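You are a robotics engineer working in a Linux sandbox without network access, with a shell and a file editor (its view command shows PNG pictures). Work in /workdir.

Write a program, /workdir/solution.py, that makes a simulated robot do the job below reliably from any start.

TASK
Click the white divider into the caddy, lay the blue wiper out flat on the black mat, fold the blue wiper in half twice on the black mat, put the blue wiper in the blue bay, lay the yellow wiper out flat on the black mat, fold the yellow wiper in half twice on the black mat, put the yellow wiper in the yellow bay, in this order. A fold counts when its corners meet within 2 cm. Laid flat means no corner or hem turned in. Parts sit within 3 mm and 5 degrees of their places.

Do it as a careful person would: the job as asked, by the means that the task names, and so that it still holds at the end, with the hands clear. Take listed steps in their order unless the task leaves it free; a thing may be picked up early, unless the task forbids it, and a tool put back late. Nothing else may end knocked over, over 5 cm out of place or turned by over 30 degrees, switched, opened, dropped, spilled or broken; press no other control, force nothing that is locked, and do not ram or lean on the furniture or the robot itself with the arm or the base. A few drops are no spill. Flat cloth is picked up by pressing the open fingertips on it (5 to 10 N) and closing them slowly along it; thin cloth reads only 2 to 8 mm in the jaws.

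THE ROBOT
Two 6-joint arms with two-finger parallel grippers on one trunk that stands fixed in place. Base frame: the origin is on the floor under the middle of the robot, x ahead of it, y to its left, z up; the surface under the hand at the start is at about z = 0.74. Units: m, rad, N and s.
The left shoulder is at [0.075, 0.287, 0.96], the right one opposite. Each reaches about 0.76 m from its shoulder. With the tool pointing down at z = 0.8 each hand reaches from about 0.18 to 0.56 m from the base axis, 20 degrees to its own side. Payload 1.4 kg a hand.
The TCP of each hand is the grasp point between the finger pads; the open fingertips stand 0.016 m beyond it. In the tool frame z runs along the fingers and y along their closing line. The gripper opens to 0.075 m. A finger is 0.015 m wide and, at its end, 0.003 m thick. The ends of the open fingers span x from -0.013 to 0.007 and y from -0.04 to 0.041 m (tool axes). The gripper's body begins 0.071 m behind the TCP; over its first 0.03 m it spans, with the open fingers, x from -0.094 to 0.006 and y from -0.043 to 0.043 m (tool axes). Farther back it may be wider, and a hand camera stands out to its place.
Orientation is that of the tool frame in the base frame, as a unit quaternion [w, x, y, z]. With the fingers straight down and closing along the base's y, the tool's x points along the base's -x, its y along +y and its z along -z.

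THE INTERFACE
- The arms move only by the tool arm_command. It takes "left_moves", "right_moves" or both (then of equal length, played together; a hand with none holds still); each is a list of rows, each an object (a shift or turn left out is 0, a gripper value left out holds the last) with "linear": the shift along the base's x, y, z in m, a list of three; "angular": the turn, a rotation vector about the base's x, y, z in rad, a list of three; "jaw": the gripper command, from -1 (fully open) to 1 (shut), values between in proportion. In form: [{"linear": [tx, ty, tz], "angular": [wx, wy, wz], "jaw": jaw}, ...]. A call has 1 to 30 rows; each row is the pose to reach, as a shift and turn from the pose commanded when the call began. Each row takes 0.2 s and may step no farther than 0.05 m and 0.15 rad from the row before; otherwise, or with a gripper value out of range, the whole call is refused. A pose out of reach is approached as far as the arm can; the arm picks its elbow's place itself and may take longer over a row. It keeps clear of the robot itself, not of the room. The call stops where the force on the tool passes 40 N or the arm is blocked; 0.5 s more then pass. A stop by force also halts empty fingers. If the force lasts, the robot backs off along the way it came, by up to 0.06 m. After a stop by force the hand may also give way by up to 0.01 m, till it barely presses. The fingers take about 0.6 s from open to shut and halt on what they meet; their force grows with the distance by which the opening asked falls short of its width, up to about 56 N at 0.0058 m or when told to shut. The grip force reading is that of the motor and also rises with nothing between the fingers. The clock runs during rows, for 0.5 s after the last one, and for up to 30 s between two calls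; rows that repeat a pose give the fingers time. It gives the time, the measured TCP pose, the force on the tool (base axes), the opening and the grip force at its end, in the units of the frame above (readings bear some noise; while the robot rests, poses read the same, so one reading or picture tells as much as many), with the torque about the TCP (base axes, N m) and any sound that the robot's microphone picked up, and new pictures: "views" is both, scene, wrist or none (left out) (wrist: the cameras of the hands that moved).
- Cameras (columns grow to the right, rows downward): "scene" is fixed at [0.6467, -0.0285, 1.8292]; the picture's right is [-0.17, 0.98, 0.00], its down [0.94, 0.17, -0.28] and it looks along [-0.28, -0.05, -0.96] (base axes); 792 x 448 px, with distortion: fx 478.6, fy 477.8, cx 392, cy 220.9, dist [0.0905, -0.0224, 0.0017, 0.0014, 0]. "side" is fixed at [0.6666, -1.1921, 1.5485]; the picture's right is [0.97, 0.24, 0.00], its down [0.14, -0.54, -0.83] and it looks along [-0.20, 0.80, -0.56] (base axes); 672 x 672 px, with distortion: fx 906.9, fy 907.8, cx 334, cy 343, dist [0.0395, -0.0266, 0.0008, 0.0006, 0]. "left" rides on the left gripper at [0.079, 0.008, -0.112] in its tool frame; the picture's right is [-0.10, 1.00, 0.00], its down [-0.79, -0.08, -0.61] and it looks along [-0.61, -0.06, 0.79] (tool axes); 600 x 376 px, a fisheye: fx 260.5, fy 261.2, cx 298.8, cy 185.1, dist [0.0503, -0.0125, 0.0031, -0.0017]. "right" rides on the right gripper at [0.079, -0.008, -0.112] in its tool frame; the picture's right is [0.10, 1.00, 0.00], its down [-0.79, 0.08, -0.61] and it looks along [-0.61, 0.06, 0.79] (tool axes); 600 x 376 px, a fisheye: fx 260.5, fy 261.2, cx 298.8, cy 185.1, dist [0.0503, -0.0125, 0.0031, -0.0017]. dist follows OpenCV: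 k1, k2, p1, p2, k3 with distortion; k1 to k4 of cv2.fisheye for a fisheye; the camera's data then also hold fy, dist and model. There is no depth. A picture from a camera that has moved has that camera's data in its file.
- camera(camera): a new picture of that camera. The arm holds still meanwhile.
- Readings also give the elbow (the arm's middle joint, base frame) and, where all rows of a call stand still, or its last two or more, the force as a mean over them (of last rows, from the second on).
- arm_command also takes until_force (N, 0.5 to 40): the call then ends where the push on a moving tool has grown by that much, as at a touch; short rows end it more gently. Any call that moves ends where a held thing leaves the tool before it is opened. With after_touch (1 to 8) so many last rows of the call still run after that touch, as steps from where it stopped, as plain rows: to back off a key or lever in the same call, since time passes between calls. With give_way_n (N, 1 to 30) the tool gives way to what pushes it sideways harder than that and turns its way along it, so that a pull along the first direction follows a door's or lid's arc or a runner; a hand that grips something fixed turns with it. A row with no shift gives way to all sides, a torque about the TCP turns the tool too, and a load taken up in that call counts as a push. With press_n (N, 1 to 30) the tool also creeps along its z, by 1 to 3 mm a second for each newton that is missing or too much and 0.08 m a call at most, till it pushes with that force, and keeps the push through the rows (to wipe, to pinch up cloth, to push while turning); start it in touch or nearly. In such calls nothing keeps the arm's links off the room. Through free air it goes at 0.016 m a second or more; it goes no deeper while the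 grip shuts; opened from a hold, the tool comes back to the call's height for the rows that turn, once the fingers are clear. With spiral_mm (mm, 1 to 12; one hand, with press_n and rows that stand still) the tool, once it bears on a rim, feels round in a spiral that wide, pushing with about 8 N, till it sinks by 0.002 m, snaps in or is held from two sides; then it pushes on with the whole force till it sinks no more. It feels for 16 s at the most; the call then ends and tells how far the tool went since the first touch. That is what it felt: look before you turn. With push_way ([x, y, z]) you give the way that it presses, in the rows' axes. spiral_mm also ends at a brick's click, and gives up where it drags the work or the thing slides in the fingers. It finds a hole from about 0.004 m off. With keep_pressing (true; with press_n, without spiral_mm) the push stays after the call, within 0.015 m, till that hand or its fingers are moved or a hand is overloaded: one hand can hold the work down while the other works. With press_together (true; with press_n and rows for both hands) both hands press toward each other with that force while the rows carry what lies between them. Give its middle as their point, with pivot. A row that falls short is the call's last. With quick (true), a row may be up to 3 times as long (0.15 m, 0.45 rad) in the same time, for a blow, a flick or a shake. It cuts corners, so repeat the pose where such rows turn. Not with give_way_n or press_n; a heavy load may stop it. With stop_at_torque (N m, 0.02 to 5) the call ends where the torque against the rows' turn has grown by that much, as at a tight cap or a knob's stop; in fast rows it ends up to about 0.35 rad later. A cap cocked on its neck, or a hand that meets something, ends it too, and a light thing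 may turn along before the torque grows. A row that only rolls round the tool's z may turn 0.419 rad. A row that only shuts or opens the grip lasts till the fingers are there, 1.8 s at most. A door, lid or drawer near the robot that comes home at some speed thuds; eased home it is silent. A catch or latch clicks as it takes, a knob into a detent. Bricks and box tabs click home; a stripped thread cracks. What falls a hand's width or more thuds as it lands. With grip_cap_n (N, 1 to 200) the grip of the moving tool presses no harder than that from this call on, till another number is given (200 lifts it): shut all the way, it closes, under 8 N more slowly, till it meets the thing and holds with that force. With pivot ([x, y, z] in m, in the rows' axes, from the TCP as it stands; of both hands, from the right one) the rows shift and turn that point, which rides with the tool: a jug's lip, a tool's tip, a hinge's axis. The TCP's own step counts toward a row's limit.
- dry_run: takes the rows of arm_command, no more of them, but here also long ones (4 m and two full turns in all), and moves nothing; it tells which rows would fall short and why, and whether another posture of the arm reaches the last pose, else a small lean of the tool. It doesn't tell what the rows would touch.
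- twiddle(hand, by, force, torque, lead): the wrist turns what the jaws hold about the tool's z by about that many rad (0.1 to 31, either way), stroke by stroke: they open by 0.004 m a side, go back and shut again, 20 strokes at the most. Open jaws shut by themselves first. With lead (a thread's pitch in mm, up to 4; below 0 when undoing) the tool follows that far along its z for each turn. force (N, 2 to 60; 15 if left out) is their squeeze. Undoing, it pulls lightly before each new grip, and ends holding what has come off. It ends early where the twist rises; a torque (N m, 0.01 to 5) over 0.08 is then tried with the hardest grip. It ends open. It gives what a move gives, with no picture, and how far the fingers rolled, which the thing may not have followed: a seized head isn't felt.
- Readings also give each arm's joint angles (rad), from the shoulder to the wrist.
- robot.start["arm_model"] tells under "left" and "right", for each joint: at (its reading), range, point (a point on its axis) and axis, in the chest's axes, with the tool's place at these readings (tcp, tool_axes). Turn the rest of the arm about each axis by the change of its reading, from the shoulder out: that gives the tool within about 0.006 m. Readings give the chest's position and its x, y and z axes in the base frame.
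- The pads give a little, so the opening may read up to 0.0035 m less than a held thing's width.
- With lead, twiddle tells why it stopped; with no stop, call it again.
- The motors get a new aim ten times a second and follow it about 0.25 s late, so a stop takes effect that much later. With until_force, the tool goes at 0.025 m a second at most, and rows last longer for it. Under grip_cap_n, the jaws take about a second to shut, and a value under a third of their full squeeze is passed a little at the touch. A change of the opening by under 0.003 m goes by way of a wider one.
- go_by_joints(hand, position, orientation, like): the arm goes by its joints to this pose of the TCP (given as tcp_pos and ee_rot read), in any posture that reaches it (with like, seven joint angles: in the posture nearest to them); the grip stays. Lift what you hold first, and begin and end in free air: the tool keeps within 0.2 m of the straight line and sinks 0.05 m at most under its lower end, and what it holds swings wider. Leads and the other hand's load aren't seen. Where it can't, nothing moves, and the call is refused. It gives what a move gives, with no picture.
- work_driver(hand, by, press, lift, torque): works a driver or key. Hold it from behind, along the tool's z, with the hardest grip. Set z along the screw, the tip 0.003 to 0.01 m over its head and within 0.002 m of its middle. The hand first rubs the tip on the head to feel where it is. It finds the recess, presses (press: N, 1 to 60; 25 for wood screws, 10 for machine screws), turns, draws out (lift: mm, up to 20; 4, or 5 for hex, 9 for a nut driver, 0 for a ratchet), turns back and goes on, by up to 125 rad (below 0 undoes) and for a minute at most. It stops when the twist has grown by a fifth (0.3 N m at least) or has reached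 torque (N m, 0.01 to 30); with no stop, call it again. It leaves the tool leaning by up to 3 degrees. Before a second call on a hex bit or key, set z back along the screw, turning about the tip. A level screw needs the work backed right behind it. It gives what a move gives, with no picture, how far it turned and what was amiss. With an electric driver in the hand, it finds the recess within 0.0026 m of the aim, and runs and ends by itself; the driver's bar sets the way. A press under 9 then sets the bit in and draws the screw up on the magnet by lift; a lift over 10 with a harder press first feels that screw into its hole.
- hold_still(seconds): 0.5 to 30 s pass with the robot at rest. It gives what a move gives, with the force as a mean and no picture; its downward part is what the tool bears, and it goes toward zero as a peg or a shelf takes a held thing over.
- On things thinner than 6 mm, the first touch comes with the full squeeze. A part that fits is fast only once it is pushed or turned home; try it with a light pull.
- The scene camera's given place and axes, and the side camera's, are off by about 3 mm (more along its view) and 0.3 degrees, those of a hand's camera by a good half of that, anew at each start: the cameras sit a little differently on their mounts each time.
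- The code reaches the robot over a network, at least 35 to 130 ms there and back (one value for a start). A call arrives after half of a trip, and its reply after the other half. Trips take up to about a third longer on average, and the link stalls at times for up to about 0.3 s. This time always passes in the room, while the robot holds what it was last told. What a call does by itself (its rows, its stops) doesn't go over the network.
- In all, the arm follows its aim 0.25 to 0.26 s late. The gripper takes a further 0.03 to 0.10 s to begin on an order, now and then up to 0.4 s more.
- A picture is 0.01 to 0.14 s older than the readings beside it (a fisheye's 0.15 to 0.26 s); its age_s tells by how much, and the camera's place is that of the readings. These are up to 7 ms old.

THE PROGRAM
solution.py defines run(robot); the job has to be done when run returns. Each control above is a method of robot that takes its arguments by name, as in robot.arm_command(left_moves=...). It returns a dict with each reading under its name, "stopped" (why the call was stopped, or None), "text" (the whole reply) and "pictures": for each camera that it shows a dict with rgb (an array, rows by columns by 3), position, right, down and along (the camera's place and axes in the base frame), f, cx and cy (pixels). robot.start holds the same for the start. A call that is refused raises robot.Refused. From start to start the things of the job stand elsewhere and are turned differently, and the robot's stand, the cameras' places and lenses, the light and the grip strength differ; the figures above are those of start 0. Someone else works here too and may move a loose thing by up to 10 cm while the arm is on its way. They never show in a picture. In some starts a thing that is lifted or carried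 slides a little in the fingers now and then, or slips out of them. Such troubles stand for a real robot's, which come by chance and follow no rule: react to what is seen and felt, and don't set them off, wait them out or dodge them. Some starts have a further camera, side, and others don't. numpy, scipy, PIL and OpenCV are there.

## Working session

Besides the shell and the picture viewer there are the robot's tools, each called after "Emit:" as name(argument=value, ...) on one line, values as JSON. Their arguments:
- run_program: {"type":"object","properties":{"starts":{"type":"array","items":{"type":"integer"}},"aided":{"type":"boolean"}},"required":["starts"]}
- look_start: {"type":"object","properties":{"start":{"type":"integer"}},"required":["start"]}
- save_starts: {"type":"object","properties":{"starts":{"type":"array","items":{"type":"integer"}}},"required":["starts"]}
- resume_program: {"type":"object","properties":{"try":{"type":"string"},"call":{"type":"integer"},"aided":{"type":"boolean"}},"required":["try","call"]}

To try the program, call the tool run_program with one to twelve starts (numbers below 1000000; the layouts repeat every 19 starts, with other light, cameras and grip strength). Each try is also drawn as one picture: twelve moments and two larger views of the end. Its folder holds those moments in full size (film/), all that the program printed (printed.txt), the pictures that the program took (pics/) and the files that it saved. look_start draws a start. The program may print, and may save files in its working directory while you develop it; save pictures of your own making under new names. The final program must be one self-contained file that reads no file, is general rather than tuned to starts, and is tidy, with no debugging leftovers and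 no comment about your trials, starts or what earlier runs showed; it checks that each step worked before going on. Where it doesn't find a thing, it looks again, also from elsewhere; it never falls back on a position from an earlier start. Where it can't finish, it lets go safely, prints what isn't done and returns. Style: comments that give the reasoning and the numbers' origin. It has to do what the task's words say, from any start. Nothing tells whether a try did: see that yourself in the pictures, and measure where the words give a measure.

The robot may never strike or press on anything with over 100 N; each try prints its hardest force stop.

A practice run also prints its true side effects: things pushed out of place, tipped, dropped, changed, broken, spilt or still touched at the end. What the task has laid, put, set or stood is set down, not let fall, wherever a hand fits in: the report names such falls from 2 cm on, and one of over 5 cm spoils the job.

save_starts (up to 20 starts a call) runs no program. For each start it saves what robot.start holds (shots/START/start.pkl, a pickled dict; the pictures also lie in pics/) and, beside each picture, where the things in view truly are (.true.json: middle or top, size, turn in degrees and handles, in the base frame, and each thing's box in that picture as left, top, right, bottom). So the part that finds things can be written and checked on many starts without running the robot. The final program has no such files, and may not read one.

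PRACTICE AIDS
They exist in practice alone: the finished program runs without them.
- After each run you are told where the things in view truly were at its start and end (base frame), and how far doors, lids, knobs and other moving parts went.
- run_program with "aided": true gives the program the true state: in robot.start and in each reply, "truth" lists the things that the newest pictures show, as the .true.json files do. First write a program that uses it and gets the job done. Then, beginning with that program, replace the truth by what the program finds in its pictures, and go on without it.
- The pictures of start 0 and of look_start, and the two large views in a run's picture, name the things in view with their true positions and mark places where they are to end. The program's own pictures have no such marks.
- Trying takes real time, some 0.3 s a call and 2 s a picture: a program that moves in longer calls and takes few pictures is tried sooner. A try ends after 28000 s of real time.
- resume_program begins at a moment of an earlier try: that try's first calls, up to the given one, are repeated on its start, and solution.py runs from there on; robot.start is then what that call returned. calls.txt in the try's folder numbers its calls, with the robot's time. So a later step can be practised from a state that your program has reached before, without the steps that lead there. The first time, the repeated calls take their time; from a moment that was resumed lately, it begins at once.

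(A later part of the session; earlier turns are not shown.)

View /workdir/tmp/a.png

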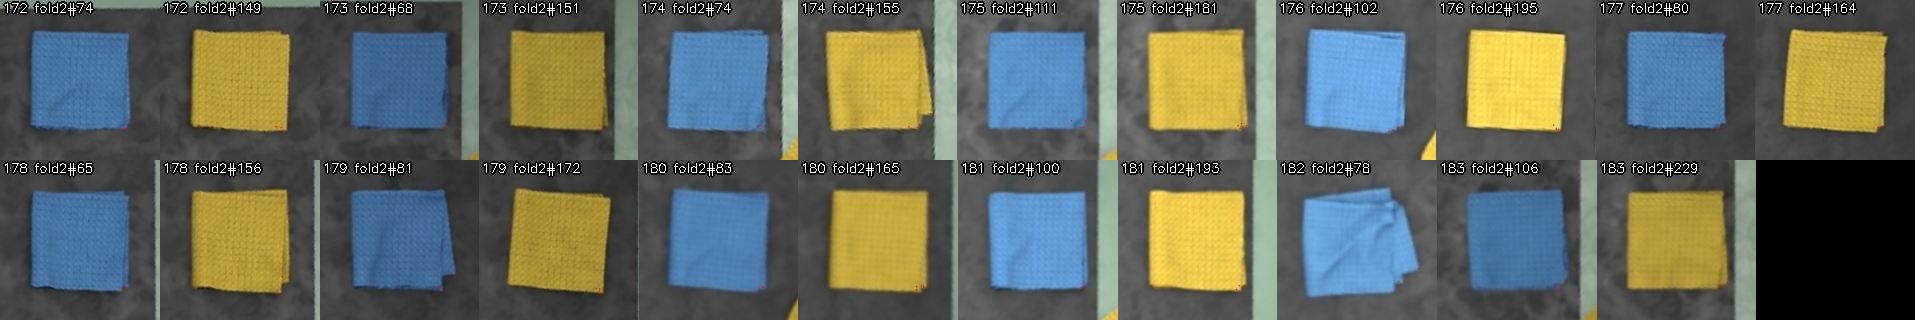

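```bash
cd /workdir; wc -l parts/*; cat parts/80_fold.py
```

```text
  132 parts/10_geometry.py
   98 parts/20_landmarks.py
  336 parts/30_arms.py
  187 parts/40_bench.py
  208 parts/50_divider.py
  145 parts/60_outline.py
  210 parts/70_handling.py
  227 parts/75_flat.py
   86 parts/80_fold.py
  134 parts/85_stow.py
 1763 total
class Fold(Handling):
    """Both folds, from one grip on the middles of the side hems.

    Lifted by these, the wiper's halves hang equally long and are drawn out on the mat as a strip.
    Then one hand lets go, and the other swings its end of the crease half a turn round the
    wiper's middle: that half of the strip rolls over like a cone and trails onto the other.
    So no finger comes near the corners, where a grip would shift the plies and curl them for good.
    """

    STUB = PINCH / 2 - 0.004  # how far the pinched ridge reaches beyond the fingertips' place

    def run(self):
        quad = Quad(self.see())
        DEBUG("flat", self, quad)
        crease = self.on_mat(BETWEEN_HANDS - [0.015, 0, 0], WIPER_SIDE / 2, WIPER_SIDE)
        crease[0] -= WIPER_SIDE / 4 - 0.01
        swinging, other = "right", "left"

        def pose(name, place, angle):
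            if name == other:
                return self.hand[name].leaning(place, tool(angle - 90 * SIDE[name], 15))
            bearing = self.hand[name].bearing(place)
            twist = np.clip(angle + 90 * SIDE[name] - bearing, -P["twist"], P["twist"])
            return self.hand[name].leaning(place, tool(bearing + twist, P["tilt"]))

        ends = {"left": [2, 3], "right": [0, 1]}
        middles = {name: quad.corners[ends[name]].mean(0) for name in HANDS}
        across = heading(middles["left"] - middles["right"])
        self.pinch({name: pose(name, self.surface(middles[name] - SIDE[name] * MARGIN * toward(across)), across - 90)
                    for name in HANDS},
                   {name: [(quad.corners[i], quad.outs[i]) for i in ends[name]] for name in HANDS})

        def path(*stations):
            return {name: [pose(name, crease + [ahead, SIDE[name] * (WIPER_SIDE / 2 - MARGIN + 0.004), height], 0)
                           for ahead, height in stations] for name in HANDS}

        drop = WIPER_SIDE / 2 - 0.01
        self.arms.rise(HANDS, 0.06, speed=0.08)
        self.carry(path((drop - 0.03, drop + 0.025), (drop + 0.12, drop + 0.02)), speed=0.08, rest=4)
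        DEBUG("hung1", self)
        self.carry(path((drop + 0.04, drop - 0.012), (drop - 0.02, drop - 0.04), (0.02, 0.014),
                        (0, 0.007)), speed=0.07, views="wrist")
        tips = {name: self.arms.look(name)["hand"][0] for name in HANDS}
        self.let_go([other], 0.035)
        self.work.park([other])
        DEBUG("fold1", self, swinging)
        self.swing(swinging, tips[swinging], tips[other])
        self.check()

    def swing(self, name, start, end):
        arms, hand, sense = self.arms, self.hand[name], -SIDE[name]
        ahead, radius = heading(end - start) - 90 * sense, norm(end - start) / 2 - P["slack"]
        middle, first_yaw = at((start + end) / 2, MAT_Z), tool_angles(arms.where(name)[1])[0]

        def pose(angle, shift=0.0):
            height = np.interp(angle, [0, 20, P["down"], 180], [0.01, P["H"], P["H"], P["low"]])
            out = np.sqrt(radius ** 2 - (height - 0.01) ** 2)
            place = (middle - self.STUB * toward(ahead) + shift
                     + spun([self.STUB * toward(angle)[0], -sense * out, height], ahead + sense * angle))
            yaw = mix(first_yaw, ahead + 90 * sense, angle / 180)
            return hand.leaning(place, lean(tool(yaw, mix(P["tilt"], P["tilt2"], angle / 180)), yaw + 90 * sense, P["roll"] * min(angle / 90, 1)))

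        self.carry({name: [pose(angle) for angle in range(0, 136, 15)]}, speed=0.06, views="wrist")
        guess = end + spun([-self.STUB, sense * MARGIN, 0], ahead)
        cam = arms.look(name)
        shift = at(corner_in(cam, self.colour, guess, ahead + 135 * sense) - guess, 0)
        print("TEST shift", (shift * 1e3).round())
        DEBUG("swung", self, name, cam, guess + shift)
        shift = np.clip(shift, -0.012, 0.012) * P["look"] + spun([-P["over"], -sense * P["in"], 0], ahead)
        self.carry({name: [pose(angle, shift) for angle in (150, 160, 170, 180)]}, speed=0.05, rest=2)
        DEBUG("down", self, name)
        arms.stay([name], [0.012, 0.024, 0.024])
        tip, turn = arms.commanded[name]
        arms.glide({name: (tip - turn.apply([0, 0, 0.06]), turn)}, speed=0.05)

    def check(self):
        quad = Quad(self.see())
        DEBUG("fold2", self, quad)
        need(quad.sides.max() < P["most"] and self.outline.share > 0.2, "the corners of the second fold do not meet")


P = dict(iron=1, inset=0.024, still=0, stage=0.3, hold=0.0, sforce=8, follow=0.75, pinch=0.04, twist=108, tilt=-5, tilt2=0, slack=0.004, down=155, H=0.05, low=0.018, roll=30, look=1, over=0.004, off=0.016, tipbite=0.036, skew=1, spring=0.004, sroll=0,
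         arc=((-0.11, 0.06), (-0.03, 0.06), (0.03, 0.04), (0.065, 0.018)),
         most=0.158, tries=5, shear=0.001, sbite=0.031, aside=0.0, towz=0.03, rounds=40, **{"in": 0.0})
```

```bash
cd /workdir; cat parts/85_stow.py; cat build.py; cat dev.py; cat solution.py
```

```text
class ShakeOut(Handling):
    """Undo a poor fold: hung from a corner of its top ply, the wiper falls open."""

    def run(self):
        hand, drop = self.hand["right"], WIPER_SIDE * 2 ** 0.5 - 0.05
        quad = Quad(self.see())
        corner = quad.corners[1]  # after either fold, the far right one is the cloth's own
        spot = corner + 0.05 * unit(quad.middle - corner)
        self.pinch({"right": hand.pose(self.surface(spot) + PLY * UP, hand.bearing(spot), 10)})
        self.trail("right", drop)


class Stow(Handling):
    """Tow the folded wiper by its second crease over the caddy's wall: so it cannot fall open."""

    def __init__(self, work, colour):
        super().__init__(work, colour)
        self.crease = -90  # the heading in which the second crease lies from the wiper's middle
        self.bay = self.way = None

    def run(self):
        bench = self.bench
        bench.empty_bays.remove(self.colour)
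        for _ in range(P.get("stows",10)):
            cam = self.work.overview()
            bench.find_caddy(cam)
            self.bay, self.way = bench.bay(self.colour), wrap(bench.caddy_angle, 180) - 90
            self.outline, overhang = Outline.find(cam, bench, self.colour), self.overhang(cam)
            DEBUG("stow", self, cam, overhang)
            if not overhang and not self.outline:
                return
            try:
                if overhang:
                    self.free(overhang)
                elif self.line_up(Quad(self.outline)):
                    self.tow(Quad(self.outline))
            except Trouble as trouble:
                print(f"Putting the {self.colour} wiper away: {trouble}; trying again.")
                self.put_down()
        raise Trouble("it is not inside its bay")

    def overhang(self, cam):
        """How far the cloth reaches back over the wall that it is towed across; 0 if it is off it."""
        view = TopView(cam, self.bay - 0.25, self.bay + 0.25, CADDY_RIM_Z, 0.002)
        points = view.points[morph(cloth_mask(view, self.colour), cv2.MORPH_OPEN, 2)]
        back = (self.bay - points) @ toward(self.way) - CADDY_SIZE[1] / 2
        return back.max() if np.sum((back > 0.004) & (back < 0.01)) > 5 else 0

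    def free(self, overhang):
        """Slide cloth that lies across the wall off it, to the side on which most of it lies."""
        wall, inside = -CADDY_SIZE[1] / 2, WIPER_SIDE / 2 - overhang
        stroke = (wall + inside - 0.04, 0.05) if inside > 0.06 else (wall - overhang + 0.02, -0.26)
        self.outline = None
        self.slide({"right": self.along("right", self.bay + np.outer(stroke, toward(self.way)))})

    def line_up(self, quad):
        """Whether it lies before its bay with the crease ahead. If not, it is slid there."""
        self.crease += wrap(quad.angle - self.crease, 90)
        self.crease = self.way + wrap(self.crease - self.way)
        way = toward(self.way)
        place = self.bay - way * max((self.bay[1] + 0.05) / way[1], P['stage'])
        place[0] = np.clip(place[0], 0.33, 0.5)  # as far as both hands can bring it
        angle = wrap(heading(self.bay - 0.1 * way - place) - self.crease)
        print("TEST stage", round(angle), quad.middle - place)
        if abs(angle) < 15 and norm(quad.middle - place) < 0.04:
            return True
        spots = quad.middle + np.outer([0.065, -0.065], toward(90 - angle / 2))
        self.turn(quad.middle, place, spots, angle)
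        self.crease += angle
        return False

    def tow(self, quad):
        hand, way = self.hand["right"], toward(self.way)
        edge = quad.corners[np.argsort(quad.corners @ toward(self.crease))[2:]].mean(0)
        pin = self.surface(edge - P["sbite"] * toward(self.crease) + P["aside"] * toward(self.crease - 90))
        bay = self.bay + P["aside"] * toward(self.way - 90)
        # It swings round behind the hand like a trailer, on a curve that leaves along the
        # crease's heading and ends square to the wall.
        gate = bay - 0.15 * way
        reach = norm(gate - pin) / 3
        knots = np.array([pin, pin + reach * toward(self.crease), gate - reach * way, gate])
        poses = [(at(np.array([(1 - t) ** 3, 3 * t * (1 - t) ** 2, 3 * t * t * (1 - t), t ** 3]) @ knots,
                     MAT_Z + P["towz"]), mix(self.crease, self.way, min(1.3 * t, 1)) + 90) for t in np.linspace(0, 1, 8)]
        # Lifted by the time it gets to the wall, the crease goes on nearly to the far wall.
        poses += [(at(bay + ahead * way, CADDY_FLOOR_Z + height), self.way + 90) for ahead, height in P["arc"]]
        tilt = max(need(hand.least_tilt(*pose), "the bay is out of reach") for pose in poses)
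        print("TEST tow tilt", tilt)
        self.scoop({"right": Scoop(pin, self.crease, poses[0][1], tilt, P["sbite"])}, P["hold"], P["sforce"], P["follow"])
        poses = [(place, lean(tool(yaw, tilt), yaw - 90, P["sroll"] * (i < len(poses) - 1))) for i, (place, yaw) in enumerate(poses)]
        self.carry({"right": poses[:9]}, speed=0.06, views="wrist")
        self.crease = self.way
        self.arms.look("right")
        DEBUG("wall", self)
        self.carry({"right": poses[9:]}, speed=0.06, rest=2)
        DEBUG("in", self)
        self.let_go(["right"], 0.03)


def fold_neatly(work, colour):
    for _ in range(P.get("tries", 5)):
        LayFlat(work, colour).run()
        try:
            return Fold(work, colour).run()
        except Trouble as trouble:
            print(f"Folding the {colour} wiper: {trouble}; starting over.")
        shake = ShakeOut(work, colour)
        for _ in range(3):
            shake.put_down()
            try:
                shake.run()
                break
            except Trouble as trouble:
                print(f"Unfolding the {colour} wiper: {trouble}.")
    raise Trouble("its corners do not meet")


def run(robot):
    steps = [("click the divider in", lambda: DividerStep(work).run())]
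    for colour in BAYS:
        steps += [(f"lay out and fold the {colour} wiper", lambda c=colour: fold_neatly(work, c)),
                  (f"put the {colour} wiper in its bay", lambda c=colour: Stow(work, c).run())]
    work = None
    try:
        work = Workplace(robot)
        while steps:
            steps[0][1]()
            print("Done:", steps.pop(0)[0])
    except (Trouble, robot.Refused) as trouble:
        print(f"Giving up: {trouble}. Not done: {'; '.join(name for name, _ in steps)}.")
        if work:
            Handling(work, None).put_down()
            work.park()
"""Concatenate the parts into a self-contained solution.py."""
import glob,re,sys
s=''.join(open(f).read() for f in sorted(glob.glob('/workdir/parts/*.py')))
s=''.join(l for l in s.splitlines(True) if not re.match(r'\s*(print\("TEST|DEBUG\()',l))
s=re.sub(r'\n{4,}','\n\n\n',s).rstrip()+'\n'
open('/workdir/solution.py','w').write(s); compile(s,'s','exec'); print(len(s.splitlines()),'lines; long:',sum(len(l)>100 for l in s.splitlines()))
"""Development layer: loads the parts, logs to log.txt, keeps the truth."""
import glob, time, os, re, builtins, pickle, traceback
for _f in sorted(glob.glob('/workdir/parts/*.py')): exec(compile(open(_f).read(),_f,'exec'))
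A=np.array
np.set_printoptions(suppress=True,linewidth=200,precision=4)
_log=None
def print(*a):
    global _log
    if _log is None: _log=open('log.txt','w')
    builtins.print(*a,file=_log,flush=True)
TRUTH={}
class Spy:
    def __init__(s,robot): s.r=robot; s.start=robot.start; s.Refused=robot.Refused; s.n=0; s.t=robot.start.get('t',0); s.keep(robot.start)
    def keep(s,r):
        for x in r.get('truth',[]): TRUTH[x['name']]=x
    def __getattr__(s,name):
        def f(**kw):
            t0=time.time(); r=getattr(s.r,name)(**kw); s.n+=1; s.keep(r)
            if name=='arm_command':
                who='/'.join(x.name for x in traceback.extract_stack()[:-1] if x.name not in('play','g','<module>','_run_code','_run_module_as_main','run','move'))[-26:]
                o=''
                for h in HANDS:
                    if h+'_moves' in kw: o+=' | %s %s F%s gap %.1f g%.0f'%(h[0],r[h+'_tcp_pos'],r.get(h+'_mean force',r[h+'_force']),r[h+'_finger_gap']*1e3,r[h+'_grasp_force'])
                print('#%d %s t%.0f(+%.1f)'%(s.n,who,r['t'],r['t']-s.t)+o); s.t=r['t']
                for l in r['text'].split('\n'):
                    if not l.startswith(('t:','left_','right_','chest','left joints','right joints','stops so far')): print('      >>',l[:170])
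            return r
        return f
_learn=Hand.learn
def learn(s,tip,turn,e,sp):
    g=s.error(tip,turn); _learn(s,tip,turn,e,sp); n=s.error(tip,turn)
    print('   look',s.name[0],np.degrees(n[:3]).round(1),(n[3:]*1e3).round(1),'change',np.degrees(n[:3]-g[:3]).round(1),((n-g)[3:]*1e3).round(1),'sd %.1f'%(np.sqrt(np.diag(sp)[3:].max())*1e3))
Hand.learn=learn
def guard(f):
    def g(robot):
        try: f(Spy(robot))
        except Exception: print(traceback.format_exc()); builtins.print('EXC')
    return g
def seed(): return int(re.search(r'start(\d+)',os.getcwd()).group(1))
def own(name): return A(TRUTH[name+' wiper']['own_corners'])
def show(n):
    t=TRUTH.get(n+' wiper')
    if t: print('   TRUTH',n,t['own_corners'],t['lies_open'],t['top_z'])
_n=[0]
def save(im,label=''):
    im=np.ascontiguousarray(np.clip(im,0,255).astype(np.uint8)); cv2.putText(im,label,(4,im.shape[0]-6),0,0.45,(255,255,255),1)
    _n[0]+=1; cv2.imwrite('s%03d.png'%_n[0],im[:,:,::-1]); print('SNAP',_n[0],label)
import json
def d_mask(f,name):
    v=(f[...,2]-f[...,0])/(f[...,2]+f[...,0]+20); return v>0.25 if name=='blue' else v<-0.38
def runno(): return int(re.search(r'(\d+)_start',os.getcwd()).group(1))
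def must(ok):
    if not ok: raise Trouble('short')
def fix_start(robot):
    if 'arm_model' not in robot.start: robot.start['arm_model']=pickle.load(open('/workdir/shots/%d/start.pkl'%(seed()%19),'rb'))['arm_model']
def spread(C): return max(norm(A(p)-q) for p in C for q in C)*1e3
HOOK={}
def DEBUG(what,s,*a):
    if what in HOOK: HOOK[what](s,*a)
LAST=[None]; _ov=Workplace.overview
def ov(s): LAST[0]=_ov(s); return LAST[0]
Workplace.overview=ov
def rec(s,label,im=None,**kw):
    t=TRUTH.get('%s wiper'%s.colour); _n[0]+=1; d=dict(i=_n[0],l=label,col=s.colour,call=s.arms.robot.n,t=s.arms.reply['t'],gap=[s.arms.gap(h) for h in HANDS],sq=[s.arms.squeeze(h) for h in HANDS],**kw)
    if t: d.update(C=A(t['own_corners'])+s.bench.mat-TRUTH['black mat']['top'],open=t['lies_open'],top=t['top_z'])
    if im is not None: d['im']='p%03d.jpg'%_n[0]; cv2.imwrite(d['im'],np.clip(im,0,255).astype(np.uint8)[...,::-1],[1,92])
    with open('rec.jsonl','a') as f: f.write(json.dumps(d,default=lambda x:np.round(x,4).tolist())+'\n')
    print('REC',_n[0],label)
def keep(s,c,label):
    pickle.dump((dict(c,rgb=np.clip(c['rgb'],0,255).astype(np.uint8)),dict(TRUTH),s.bench.__dict__),open('k%03d_%s_%s.pkl'%(_n[0],s.colour,label),'wb'))
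def top(s,m=None,r=0.25,px=300):
    m=s.bench.mat+[0,0.03+0.15*(s.outline is not None and s.outline.middle[1]>s.bench.mat[1]+0.2),0] if m is None else m
    v=TopView(LAST[0],m-r,m+r,0.746,2*r/px); im=np.clip(v.rgb,0,255).astype(np.uint8)
    if s.colour+' wiper' in TRUTH:
        for p in own(s.colour)+s.bench.mat-TRUTH['black mat']['top']: cv2.circle(im,tuple(np.round(v.cell(p)).astype(int)),1,(255,0,0),-1)
    return im
_see=Handling.see
def see(s):
    o=_see(s)
    if isinstance(s,(LayFlat,ShakeOut)): q=Quad(o); rec(s,'see',top(s),share=o.share,sides=q.sides,blunt=q.bluntness,wav=q.waviness,Q=q.corners); keep(s,LAST[0],'see')
    return o
Handling.see=see
def quadrec(l,r): return lambda s,q:(rec(s,l,top(s,q.middle,r),share=s.outline.share,sides=q.sides,blunt=q.bluntness,wav=q.waviness,Q=q.corners,angle=q.angle),keep(s,LAST[0],l))
def wrist(l,h='right',crop=np.s_[20:320,130:470]): return lambda s,*a:rec(s,l,s.arms.picture(h)['rgb'][crop]*1.3,tip=s.arms.where(h)[0])
def _scooped(s,G):
    for h in G:
        if s.arms.gap(h)<0.0008 or isinstance(s,Stow): rec(s,'scoop_'+h[0],s.arms.picture(h)['rgb'][20:320,130:470]*1.3)
def sidepic(s,l,h='right'):
    rec(s,l,s.arms.picture(h)['rgb'][0:376,60:540]*1.3,tip=s.arms.where(h)[0])
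    try: c=s.arms.picture('side'); t=s.arms.where(h)[0]; x,y=np.clip(project(c,at(t,(t[2]+0.74)/2)+[0.05,0,0]),110,560).astype(int); rec(s,l+'S',c['rgb'][y-110:y+110,x-110:x+110]*1.3)
    except Exception: pass
def swung(s,h,cam,k):
    im=cam['rgb']*1.3; cv2.circle(im,tuple(project(cam,at(k,0.7455)).round().astype(int)),2,(255,0,0),-1); rec(s,'swung',im[:,60:540],tip=cam['hand'][0],k=k); keep(s,cam,'swung')
def _pinching(s,poses):
    if isinstance(s,Fold):
        for h in HANDS: rec(s,'pinching_'+h[0],tip=s.arms.where(h)[0],yaw=tool_angles(s.arms.where(h)[1]))
HOOK.update(flat=quadrec('flat',0.19),fold1=lambda s,h:rec(s,'fold1',hand=h,tip=s.arms.where(h)[0]),swung=swung,down=lambda s,h:rec(s,'down',tip=s.arms.where(h)[0]),fold2=quadrec('fold2',0.12),scooped=_scooped,
    pinching=_pinching,wall=wrist('wall'),stow=lambda s,c,oh:(rec(s,'stow',top(s,s.bay+[0,0.15,0],0.28),oh=oh,bay=s.bay),keep(s,c,'stow')))
HOOK['in']=lambda s:rec(s,'in')
whole=run
def lab(robot,variants,**kw):
    """the variant goes by start and colour"""
    P.update(most=0.2,tries=1,rounds=14,stows=5); P.update(kw); base=dict(P); w=Workplace(robot); DividerStep(w).run()
    for k,col in enumerate(BAYS):
        i=(seed()+k*(1+seed()//len(variants)%max(len(variants)-1,1)))%len(variants); P.update(base); P.update(variants[i]); print('VARIANT',col,i)
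        try: fold_neatly(w,col); Stow(w,col).run(); print('Done:',col)
        except Trouble as t: print('Giving up:',t); return
def bed(robot,cls,col='blue',**kw):
    fix_start(robot); P.update(kw); s=cls(Workplace(robot),col)
    if col=='yellow': s.bench.empty_bays.remove('blue')
    return s
import sys; sys.path.insert(0,'/workdir')
from dev import *
@guard
def run(robot):
    soft=dict(iron=0,inset=0.045,still=1)
    lab(robot,[{'in':-0.005},{'in':-0.005,'sbite':0.023,**soft},{'in':-0.01,'over':0.002,'roll':45,'aside':0.018,**soft},{'in':-0.005,'over':0.008,'shear':0.02,'still':1,'sbite':0.042}],shear=0.014)
```

```bash
cd /workdir; cat parts/70_handling.py parts/75_flat.py
```

```text
# ----------------------------------------------------------------------------------------------
# Handling cloth with the fingertips.
# ----------------------------------------------------------------------------------------------

PINCH = 0.04  # the least opening that gathers a ridge tall enough to hold
MARGIN = 0.016  # nearer to a hem, a closing finger slides off it
HOVER = 0.07  # from here a hand's camera sees both the cloth and enough landmarks
BITE = 0.028  # of a hem, this much makes a loop that holds, yet springs flat when let go
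RELEASE = 0.028  # let go this high, a held hem has room to uncurl; the rest lies already
BETWEEN_HANDS = np.array([0.435, -0.03, MAT_Z])  # here they can face each other clear of the trunk


class Scoop:
    """A grip on an edge: one finger pins the cloth, the other sweeps the edge up against it."""

    def __init__(self, pin, out, yaw, tilt, bite=BITE):
        self.pin, self.out, self.yaw, self.tilt = pin, out, yaw, tilt
        self.gap = bite + 0.012
        self.shut = pin, tool(yaw, tilt)

    def pose(self, misses):
        """Rolled by 2 degrees, the sweeping finger stands a ply lower than the other. A miss
        mostly means that the other stood on several plies, seldom that it did not pin."""
        return (self.pin + toward(self.out) * self.gap / 2,
                lean(self.shut[1], self.out, (2, 8, 5, 0.5)[misses % 4]))


class Handling:
    """The moves from which a wiper's steps are made."""

    def __init__(self, work, colour):
        self.work, self.arms, self.bench, self.colour = work, work.arms, work.bench, colour
        self.hand = work.arms.hand
        self.outline = self.other = self.doubted = None
        self.missed = []  # where scoops have come up empty

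    def see(self):
        for cam in self.work.viewpoints("left"):
            self.outline = Outline.find(cam, self.bench, self.colour)
            self.other = Outline.find(cam, self.bench, "yellow") if self.colour == "blue" else None
            if self.outline:
                return self.outline
        raise Trouble("it is nowhere to be seen")

    def on_mat(self, wish, length, width):
        """The place nearest to wish for a piece this size: on the mat, clear of the other wiper."""
        places = TopView.grid(wish - 0.25, wish + 0.25, MAT_Z, 0.005).reshape(-1, 3)
        corners = places[:, None] + rectangle(np.zeros(3), length, width, 0)
        lack = np.maximum(0.02 - depth_inside(self.bench.mat_outline, corners).min(1), 0)
        if self.other:
            clear = np.abs(self.other.points[::4, :2] - places[:, None, :2]) - (length / 2, width / 2)
            lack += 0.5 * np.maximum(0.04 - clear.max(-1).min(-1), 0)
        return places[np.argmin(norm(places - wish, axis=1) + 6 * lack)]

    def lies_on_mat(self, quad):
        return depth_inside(self.bench.mat_outline, quad.corners).min() > 0.002

    def surface(self, point):
        return at(point, self.bench.ground(point) + PLY / 2)

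    def still_there(self, cam, point):
        """Whether a hand's camera shows the cloth round a point as the outline has it."""
        view = TopView(cam, point - 0.04, point + 0.04, self.outline.view.z, 0.001)
        expected = sample(self.outline.mask.astype(np.float32), self.outline.view.cell(view.points))
        _, found = hue(view, self.colour)  # in the hand's shadow it falls to a third
        missing, extra = (morph(wrong & view.seen, cv2.MORPH_OPEN, 3).sum() / (view.seen.sum() + 1)
                          for wrong in ((found < 0.2) & (expected > 0.5),
                                        (found > 0.6) & (expected < 0.5)))
        print("TEST still", round(missing, 2), round(extra, 2))
        # Seen aslant, a heap also covers ground behind it. If the next overview shows the wiper
        # where it was, the alarm is not believed again.
        unmoved = self.doubted is not None and norm(self.doubted - self.outline.middle) < 0.004
        if unmoved or (missing < 0.1 and extra < 0.2):
            return True
        self.doubted = self.outline.middle
        return False

    def touch(self, poses, gap, force, marks=(), run_ups=()):
        """Set the open fingertips on the cloth and press.

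        Where marks gives a hand a corner and its heading, the hand keeps its distance from that
        corner as its own camera shows it, which is three times as sharp as the scene camera.
        """
        arms, poses = self.arms, dict(poses)
        over = {name: self.hand[name].leaning(tip + HOVER * UP, turn)
                for name, (tip, turn) in poses.items()}
        need(arms.travel(over, gap=gap, views="wrist"), "a hand could not get there")
        for name, (tip, turn) in poses.items():
            cam = arms.look(name)
            need(self.outline is None or self.still_there(cam, tip), "it has been moved")
            if name in marks:
                offs = [at(corner_in(cam, self.colour, corner, out) - corner, 0)
                        for corner, out in listed(marks[name])]
                DEBUG("mark", self, cam, name, listed(marks[name]), offs)
                poses[name] = tip + np.clip(offs, -0.012, 0.012).mean(0), turn
        down = {}
        for name, (tip, turn) in poses.items():
            steps = np.outer((0.02, 0.014, 0.008), UP)
            if name in run_ups:
                steps = [at(run_ups[name], 0.02), at(run_ups[name], 0.004), 0.004 * UP]
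            down[name] = [self.hand[name].leaning(tip + step, turn) for step in steps]
        need(arms.move(down, speed=0.06), "a hand was blocked")
        arms.stay(poses, [None] * 6, press_n=force)

    def pinch(self, poses, marks=()):
        PINCH = P["pinch"]
        self.touch(poses, PINCH, 7, marks)
        DEBUG("pinching", self, poses)
        self.arms.stay(poses, [PINCH * 2 / 3, PINCH / 3, 0, 0], press_n=7)
        self.tighten(poses)
        DEBUG("pinched", self, poses)
        self.check_grip(poses)

    def scoop(self, grips, hold=0.0, force=8, follow=0.45):
        arms, rows = self.arms, {}
        self.touch({name: grip.pose(sum(norm(pin - grip.pin) < 0.04 for pin in self.missed)) for name, grip in grips.items()},
                   {name: grip.gap for name, grip in grips.items()}, force)
        DEBUG("pressed", self, grips)
        for name, grip in grips.items():
            tip, turn = arms.commanded[name]
            rows[name] = [(tip - toward(grip.out) * follow * (grip.gap - gap), turn, gap)
                          for gap in (*np.linspace(grip.gap, hold, 6)[1:], hold)]
        arms.play(rows, press_n=force)
        if not hold:
            self.tighten(grips)
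        DEBUG("scooped", self, grips)
        self.missed += [grip.pin for name, grip in grips.items() if not self.holds(name)]
        self.check_grip(grips)

    def tighten(self, names):
        """Fingers that rub on the mat are slow: give them time to reach their full squeeze."""
        if min(map(self.arms.squeeze, names)) < 25:
            self.arms.stay(names, [0, 0])

    def holds(self, name):
        """Shut on a ridge of cloth the jaws read 2 mm, and under 0.5 mm on nothing."""
        return self.arms.gap(name) > 0.0005

    def check_grip(self, names):
        need(all(map(self.holds, names)), "it is not in the fingers")

    def carry(self, ways, **options):
        need(self.arms.move(ways, **options), "a hand could not go on")
        self.check_grip(ways)

    def let_go(self, names, gap=0.05):
        self.arms.stay(names, [gap / 2, gap, gap])
        self.arms.rise(names, 0.05)

    def put_down(self):
        """Lower whatever a hand still holds to the bench, and free the hands."""
        arms = self.arms
        poses = {name: arms.where(name) for name in HANDS}
        busy = [name for name in HANDS if norm(poses[name][0] - PARKED[name][0]) > 0.05]
        holding = [name for name in busy if arms.gap(name) < 0.02
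                   and poses[name][0][2] > TABLE_Z + 0.03]
        if holding:
            shift = self.bench.mat[0] - 0.07 - np.mean([poses[name][0][0] for name in holding])
            arms.move({name: self.hand[name].leaning(at(poses[name][0] + [shift, 0, 0], MAT_Z + 0.015),
                                                     tool(tool_angles(poses[name][1])[0], 15))
                       for name in holding}, speed=0.1)
        if busy:
            arms.stay(busy, [0.02, 0.05, 0.05])
            arms.rise(busy, HOVER)

    def trail(self, name, drop):
        """Lift what one hand holds till it hangs free, and lay it out toward that hand's side."""
        hand, middle = self.hand[name], self.on_mat(BETWEEN_HANDS, WIPER_SIDE, WIPER_SIDE)

        def path(*stations):
            places = [middle + [0, aside * SIDE[name], height] for aside, height in stations]
            return {name: [hand.pose(place, hand.bearing(place), 10) for place in places]}

        self.arms.rise([name], 0.06)
        self.carry(path((-0.03, 0.2), (-0.1, drop + 0.02)), rest=5)
        DEBUG("shaken", self)
        self.carry(path((-0.08, drop - 0.08), (0.13, 0.04), (0.16, RELEASE)), speed=0.1)
        self.let_go([name])

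    def slide(self, ways, gap=0.005, **aiming):
        """Press lightly and push the cloth along: it clings to the pads more than to the mat."""
        self.touch({name: way[0] for name, way in ways.items()}, gap, 5, **aiming)
        sunk = {name: (self.arms.where(name)[0] - way[0][0]) * UP for name, way in ways.items()}
        self.arms.move({name: [(tip + sunk[name], turn) for tip, turn in way[1:]]
                        for name, way in ways.items()}, speed=0.05, press_n=3, rest=1)
        self.arms.rise(ways, HOVER)

    def along(self, name, path):
        """Poses for sliding along a path, with the hand as it points from its shoulder."""
        yaw = self.hand[name].bearing(np.mean(path, 0))
        return [self.hand[name].pose(self.surface(place), yaw, 10) for place in path]

    def turn(self, middle, goal, spots, angle):
        """Slide the whole wiper round by angle and its middle to goal, with a hand on each spot.

        Spread fingers pass the turn on best. But side by side the wrists need 15 cm, so on
        spots closer than that they lean apart, and then only shut fingers both touch.
        """
        angle, ways = angle + np.clip(angle, -3, 3), {}  # the cloth stays 3 degrees behind
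        close = norm(spots[0] - spots[1]) < 0.15
        for name, spot in zip(HANDS, spots):
            hand, shares = self.hand[name], np.linspace(0, 1, 7)
            path = [self.surface(mix(middle, goal, share) + spun(spot - middle, share * angle))
                    for share in shares]
            yaw, roll = (0, 12 * SIDE[name]) if close else (hand.bearing(np.mean(path, 0)), 0)
            ways[name] = [hand.leaning(place, tool(yaw + (share - 0.5) * angle, 10, roll))
                          for place, share in zip(path, shares)]
        self.slide(ways, 0.005 if close else 0.03)


class LayFlat(Handling):
    """Hang the wiper from the two ends of a hem, draw it out over the mat, and smooth it."""

    HEMS = ([2, 1], [3, 0])  # the far and the near one, by the left and right hand's corners
    DIAGONALS = ([2, 0], [3, 1])

    def __init__(self, work, colour):
        super().__init__(work, colour)
        self.place = None
        self.best_share = 0
        self.gripped = self.HEMS[0]
        self.tried = []  # outward headings of the hems that have been hung to no avail
        self.curled, self.unrolled = None, False  # the corners that are to be ironed next
        self.passes = self.retouches = self.squarings = 0

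    def run(self):
        for _ in range(P["rounds"]):
            quad = Quad(self.see())
            self.place = self.on_mat(BETWEEN_HANDS, WIPER_SIDE + 0.03, WIPER_SIDE + 0.01)
            print("TEST quad", round(self.outline.share, 3), (quad.sides * 1e3).round(), (quad.bluntness * 1e3).round(), round(quad.waviness * 1e3), round(quad.angle), round(quad.shear * 1e3))
            try:
                # A stroke would iron a large dog-ear in for good; hanging, it falls open.
                if (self.outline.share < 0.85 or quad.waviness > 0.025
                        or quad.bluntness.max() > 0.05):
                    self.spread()
                elif self.smooth(quad):
                    return
            except Trouble as trouble:
                print(f"Laying the {self.colour} wiper flat: {trouble}; trying again.")
                self.put_down()
        raise Trouble("it does not lie flat")

    def spread(self, overturn=False):
        """Hang it from the likeliest hem, or first tow that hem to where both hands reach it."""
        self.curled, self.unrolled, self.retouches, self.squarings = None, False, 0, 0
        if self.outline.share > self.best_share + 0.08:
            self.best_share, self.tried = self.outline.share, []
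        options = []
        for doubt, first, second in self.outline.hems()[:6]:
            held, out = self.hem_grips(first, second), heading(second.tip - first.tip) - 90
            effort = 6 if not held else sum(grip.tilt + 80 - abs(yaw)
                                            for grip, yaw, _ in held.values()) / 70
            repeats = sum(abs(wrap(out - before)) < 45 for before in self.tried)
            options.append((doubt + effort + 7 * repeats, first, second, held, out))
        for _, first, second, held, out in sorted(options, key=lambda option: option[0]):
            if held:
                turned = self.hang(held, overturn) - out
            elif norm(self.outline.middle - self.place) < 0.1 and abs(wrap(out, 180)) > 30:
                turned = self.swivel(-wrap(out, 180))
            else:
                turned = self.tow(first, second)
            if turned is not None:
                self.tried = [before + turned for before in self.tried + [out] * bool(held)]
                break
        else:
            self.fetch()
        self.missed.clear()

    def fetch(self):
        """With no corner to be had, lift it by any fold and trail it across the mat."""
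        outline = self.outline
        name = min(HANDS, key=lambda name: norm(self.hand[name].base - outline.middle))
        hand, inner = self.hand[name], outline.view.points[outline.depth > 0.5 * min(outline.depth.max(), 0.05)]
        spot = self.surface(inner[norm(inner - mix(self.place, hand.base, 0.3), axis=1).argmin()])
        print("TEST fetch", name, spot)
        self.pinch({name: hand.pose(spot, hand.bearing(spot), 10)})
        self.trail(name, 0.3)

    def smooth(self, quad):
        """Whether the opened wiper lies flat and square. If not, it gets the stroke it needs.

        A corner that has been gripped tends to roll under. Stroked outward it would roll on, so
        the cloth is first drawn away from it, which unrolls it, and only then is it pressed flat.
        """
        blunt = quad.bluntness.max() > min(quad.bluntness.min() + 0.012, 0.025) + 0.002 * self.passes ** 2
        slack = max(WIPER_SIDE - quad.sides.min(), quad.waviness - 0.003) > 0.009 + 0.002 * self.passes
        if (self.retouches or not P['iron']) and self.unrolled and not (blunt or slack):
            self.curled, self.unrolled = None, False
        if not self.curled and (blunt or slack or not self.lies_on_mat(quad)):
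            self.passes, self.retouches = self.passes + 1, self.retouches + 1
            worst = np.argmax(quad.bluntness if blunt else norm(quad.corners - self.place, axis=1))
            self.curled = self.HEMS[worst in (0, 3)]
        if self.retouches > 4 or (self.unrolled and quad.sides.min() < WIPER_SIDE - 0.026):
            self.spread()
        elif self.curled:
            drawn = self.HEMS[1 - self.HEMS.index(self.curled)]
            away = unit(quad.middle - quad.corners[self.curled].mean(0))
            beyond = (quad.middle - self.place) @ away
            if self.unrolled:
                square = rectangle(quad.middle, WIPER_SIDE, WIPER_SIDE, quad.angle)
                shift = (quad.corners - square)[drawn].mean(0) - max(0.006, beyond - 0.02) * away
                self.stroke(quad, self.curled, square + shift,
                            quad.bluntness.argmax() if blunt and self.retouches else None)
                self.curled = None
            else:
                self.stroke(quad, drawn, rectangle(self.place + np.clip(beyond + 0.035, 0.01, 0.05) * away,
                                                   WIPER_SIDE + 0.005, WIPER_SIDE + 0.005, 0))
            self.unrolled = not self.unrolled
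        elif abs(quad.shear - P["shear"]) > 0.005 and self.squarings < 2:
            # The weave shears easily and stays so: stretch the shorter diagonal.
            self.squarings += 1
            stretch = 1 + (abs(quad.shear - P["shear"]) + P["spring"]) / 2 / WIPER_SIDE
            pair = self.DIAGONALS[int(quad.shear > P["shear"])]
            fixed = quad.corners[pair[pair[1] in self.gripped]] if P["still"] else quad.middle
            self.stroke(quad, pair, mix(fixed, quad.corners, stretch + P["still"] * 0.008 / 0.4))
        else:
            return True
        return False

    def stroke(self, quad, pair, goals, raised=None):
        """Slide two corners to their goals, pressing so near the tips that these are ironed."""
        paths, marks, run_ups = {}, {}, {}
        for name, i in zip(HANDS, pair):
            spot, shift = quad.corners[i] - (0.012 if i == raised else P['inset'] if i in self.gripped else 0.024) * toward(quad.outs[i]), at(goals[i] - quad.corners[i], 0)
            # Rubbing on the mat, the soft arm stays behind by up to a centimetre.
            paths[name] = self.along(name, [spot, spot + shift + unit(shift) * min(0.003 + norm(shift), 0.01)])
            if i == raised:
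                run_ups[name] = -0.04 * toward(quad.outs[i])
            else:
                marks[name] = quad.corners[i], quad.outs[i]
        print("TEST smooth", pair + [9] * len(run_ups), ((goals - quad.corners)[pair, :2] * 1e3).round().tolist())
        self.slide(paths, marks=marks, run_ups=run_ups)

    def corner_grips(self, name, corner, tilts=(10, 20, 30)):
        """The scoops with which a hand can take a corner: over either edge, or over its tip."""
        if sum(norm(pin - corner.tip) < 0.055 for pin in self.missed) >= 3:
            return
        for skew, bite, aside in ((-45, BITE, -P["off"]), (0, P["tipbite"], 0), (45, BITE, P["off"])):
            out = corner.inward + 180 + skew
            pin = self.surface(corner.tip - toward(out) * bite + toward(out + 90) * aside)
            if self.bench.ground(pin + toward(out) * (bite + 0.02)) < self.bench.ground(pin):
                continue  # the sweeping finger would catch on the mat's edge
            for yaw, least in itertools.product((wrap(out + 90), wrap(out - 90)), tilts):
                tilt = self.hand[name].least_tilt(pin + toward(out) * 0.033, yaw, least)
                if tilt is not None:
                    yield Scoop(pin, out, yaw, tilt, bite)

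    def hem_grips(self, first, second):
        """For each hand (scoop, yaw once spread, distance from its corner along the hem), or None."""
        ends = sorted([(first, first.inward - 45), (second, second.inward + 45)],
                      key=lambda end: -end[0].tip[1])
        if ends[0][0].tip[1] - ends[1][0].tip[1] < 0.1:
            return None
        options = [[(grip, wrap(grip.yaw - hem - 90 * SIDE[name]),
                     (grip.pin - corner.tip) @ toward(hem))
                    for grip in self.corner_grips(name, corner)
                    if -1 < wrap(grip.yaw - hem) * SIDE[name] < 91]
                   for name, (corner, hem) in zip(HANDS, ends)]
        pairs = [pair for pair in itertools.product(*options)
                 if hands_apart(grip.shut for grip, _, _ in pair)]
        # Hands that face each other hold the cloth in its own plane, so it hangs without pleats.
        best = min(pairs, key=lambda pair: sum(grip.tilt - abs(yaw) for grip, yaw, _ in pair),
                   default=None)
        return best and dict(zip(HANDS, best))

    def hang(self, held, overturn):
        grips = {name: grip for name, (grip, _, _) in held.items()}
        left, right = (grips[name].pin for name in HANDS)
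        far = np.cross(left - right, self.outline.middle - right)[2] > 0
        way = toward(0 if far != overturn else 180)
        drop = WIPER_SIDE - 0.02  # what hangs below the fingertips
        end = self.place + way * (drop - WIPER_SIDE / 2 + 0.015)

        def path(*stations):
            return {name: [self.hand[name].leaning(
                end + toward(90 * SIDE[name]) * (WIPER_SIDE / 2 - used) - way * back + UP * height,
                tool(yaw, 10)) for back, height in stations] for name, (_, yaw, used) in held.items()}

        print("TEST hang", [(round(yaw), round(grip.tilt)) for grip, yaw, _ in held.values()])
        self.scoop(grips)
        self.carry({name: self.hand[name].leaning(grip.pin + 0.05 * UP, grip.shut[1])
                    for name, grip in grips.items()}, speed=0.1)
        above = (end - self.outline.middle) @ way
        self.carry(path((above, 0.15), (above, drop + 0.03), (drop + 0.04, drop + 0.012)), speed=0.1,
                   rest=4)
        DEBUG("hung", self)
        self.carry(path((drop - 0.02, drop - 0.016), (0.03, 0.04), (0, RELEASE)), speed=0.08)
        self.let_go(HANDS)
        self.curled = self.gripped = self.HEMS[int(way[0] < 0)]
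        return heading(way)

    def swivel(self, angle):
        """Turn it where it lies, pressing at the two ends of a line through its middle."""
        outline = self.outline
        inner = outline.view.points[outline.depth > 0.6 * min(outline.depth.max(), 0.04)]
        spots = [inner[norm(inner - outline.middle - side * 0.1 * toward(90 - angle / 2),
                            axis=1).argmin()] for side in (1, -1)]
        print("TEST swivel", round(angle))
        self.turn(outline.middle, self.place, spots, angle)
        return angle

    def tow(self, first, second):
        """Tow it by one corner, so that the hem trails across the mat between the hands.

        Gives the angle by which that has turned it, or None if neither corner is within reach.
        """
        options, middle = [], self.outline.middle
        goals = TopView.grid(self.place - 0.15, self.place + 0.151, MAT_Z, 0.03).reshape(-1, 3)
        for (corner, other), name in itertools.product(((first, second), (second, first)), HANDS):
            # The middle follows like a trailer, whose angle to the course dies away on a tractrix.
            pull, length = heading(corner.tip - middle), norm(corner.tip - middle) + 0.03
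            askew = wrap(heading((goals - corner.tip).T) - pull)
            turns = askew - 2 * np.degrees(np.arctan(np.tan(np.radians(askew / 2)) * np.exp(
                -norm(goals - corner.tip, axis=1) / length)))
            ends = goals - [length * toward(pull + turn) for turn in turns]
            costs = (np.abs(wrap(heading(corner.tip - other.tip) + turns - 90, 180))
                     + 500 * norm(ends - self.place, axis=1) + 2 * np.maximum(np.abs(askew) - 60, 0))
            for grip in self.corner_grips(name, corner, (10,)):
                for i in np.argsort(costs)[:25]:
                    tilt = self.hand[name].least_tilt(goals[i], grip.yaw + turns[i])
                    if tilt is not None:
                        skew = abs(wrap(grip.out - corner.inward - 180))
                        options.append((costs[i] + grip.tilt + (tilt + P["skew"] * skew) / 2, name, grip,
                                        goals[i], turns[i]))
                        break
        if not options:
            return None
        _, name, grip, goal, turn = min(options, key=lambda option: option[0])
        print("TEST tow", name, round(grip.yaw), round(grip.tilt), goal[:2], round(turn))
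        self.scoop({name: grip})
        self.carry({name: [self.hand[name].pose(mix(grip.pin, goal, share ** 2) + 0.02 * UP,
                                                grip.yaw + share * turn)
                           for share in np.linspace(0, 1, 4)]}, speed=0.1)
        self.let_go([name])
        return turn
```

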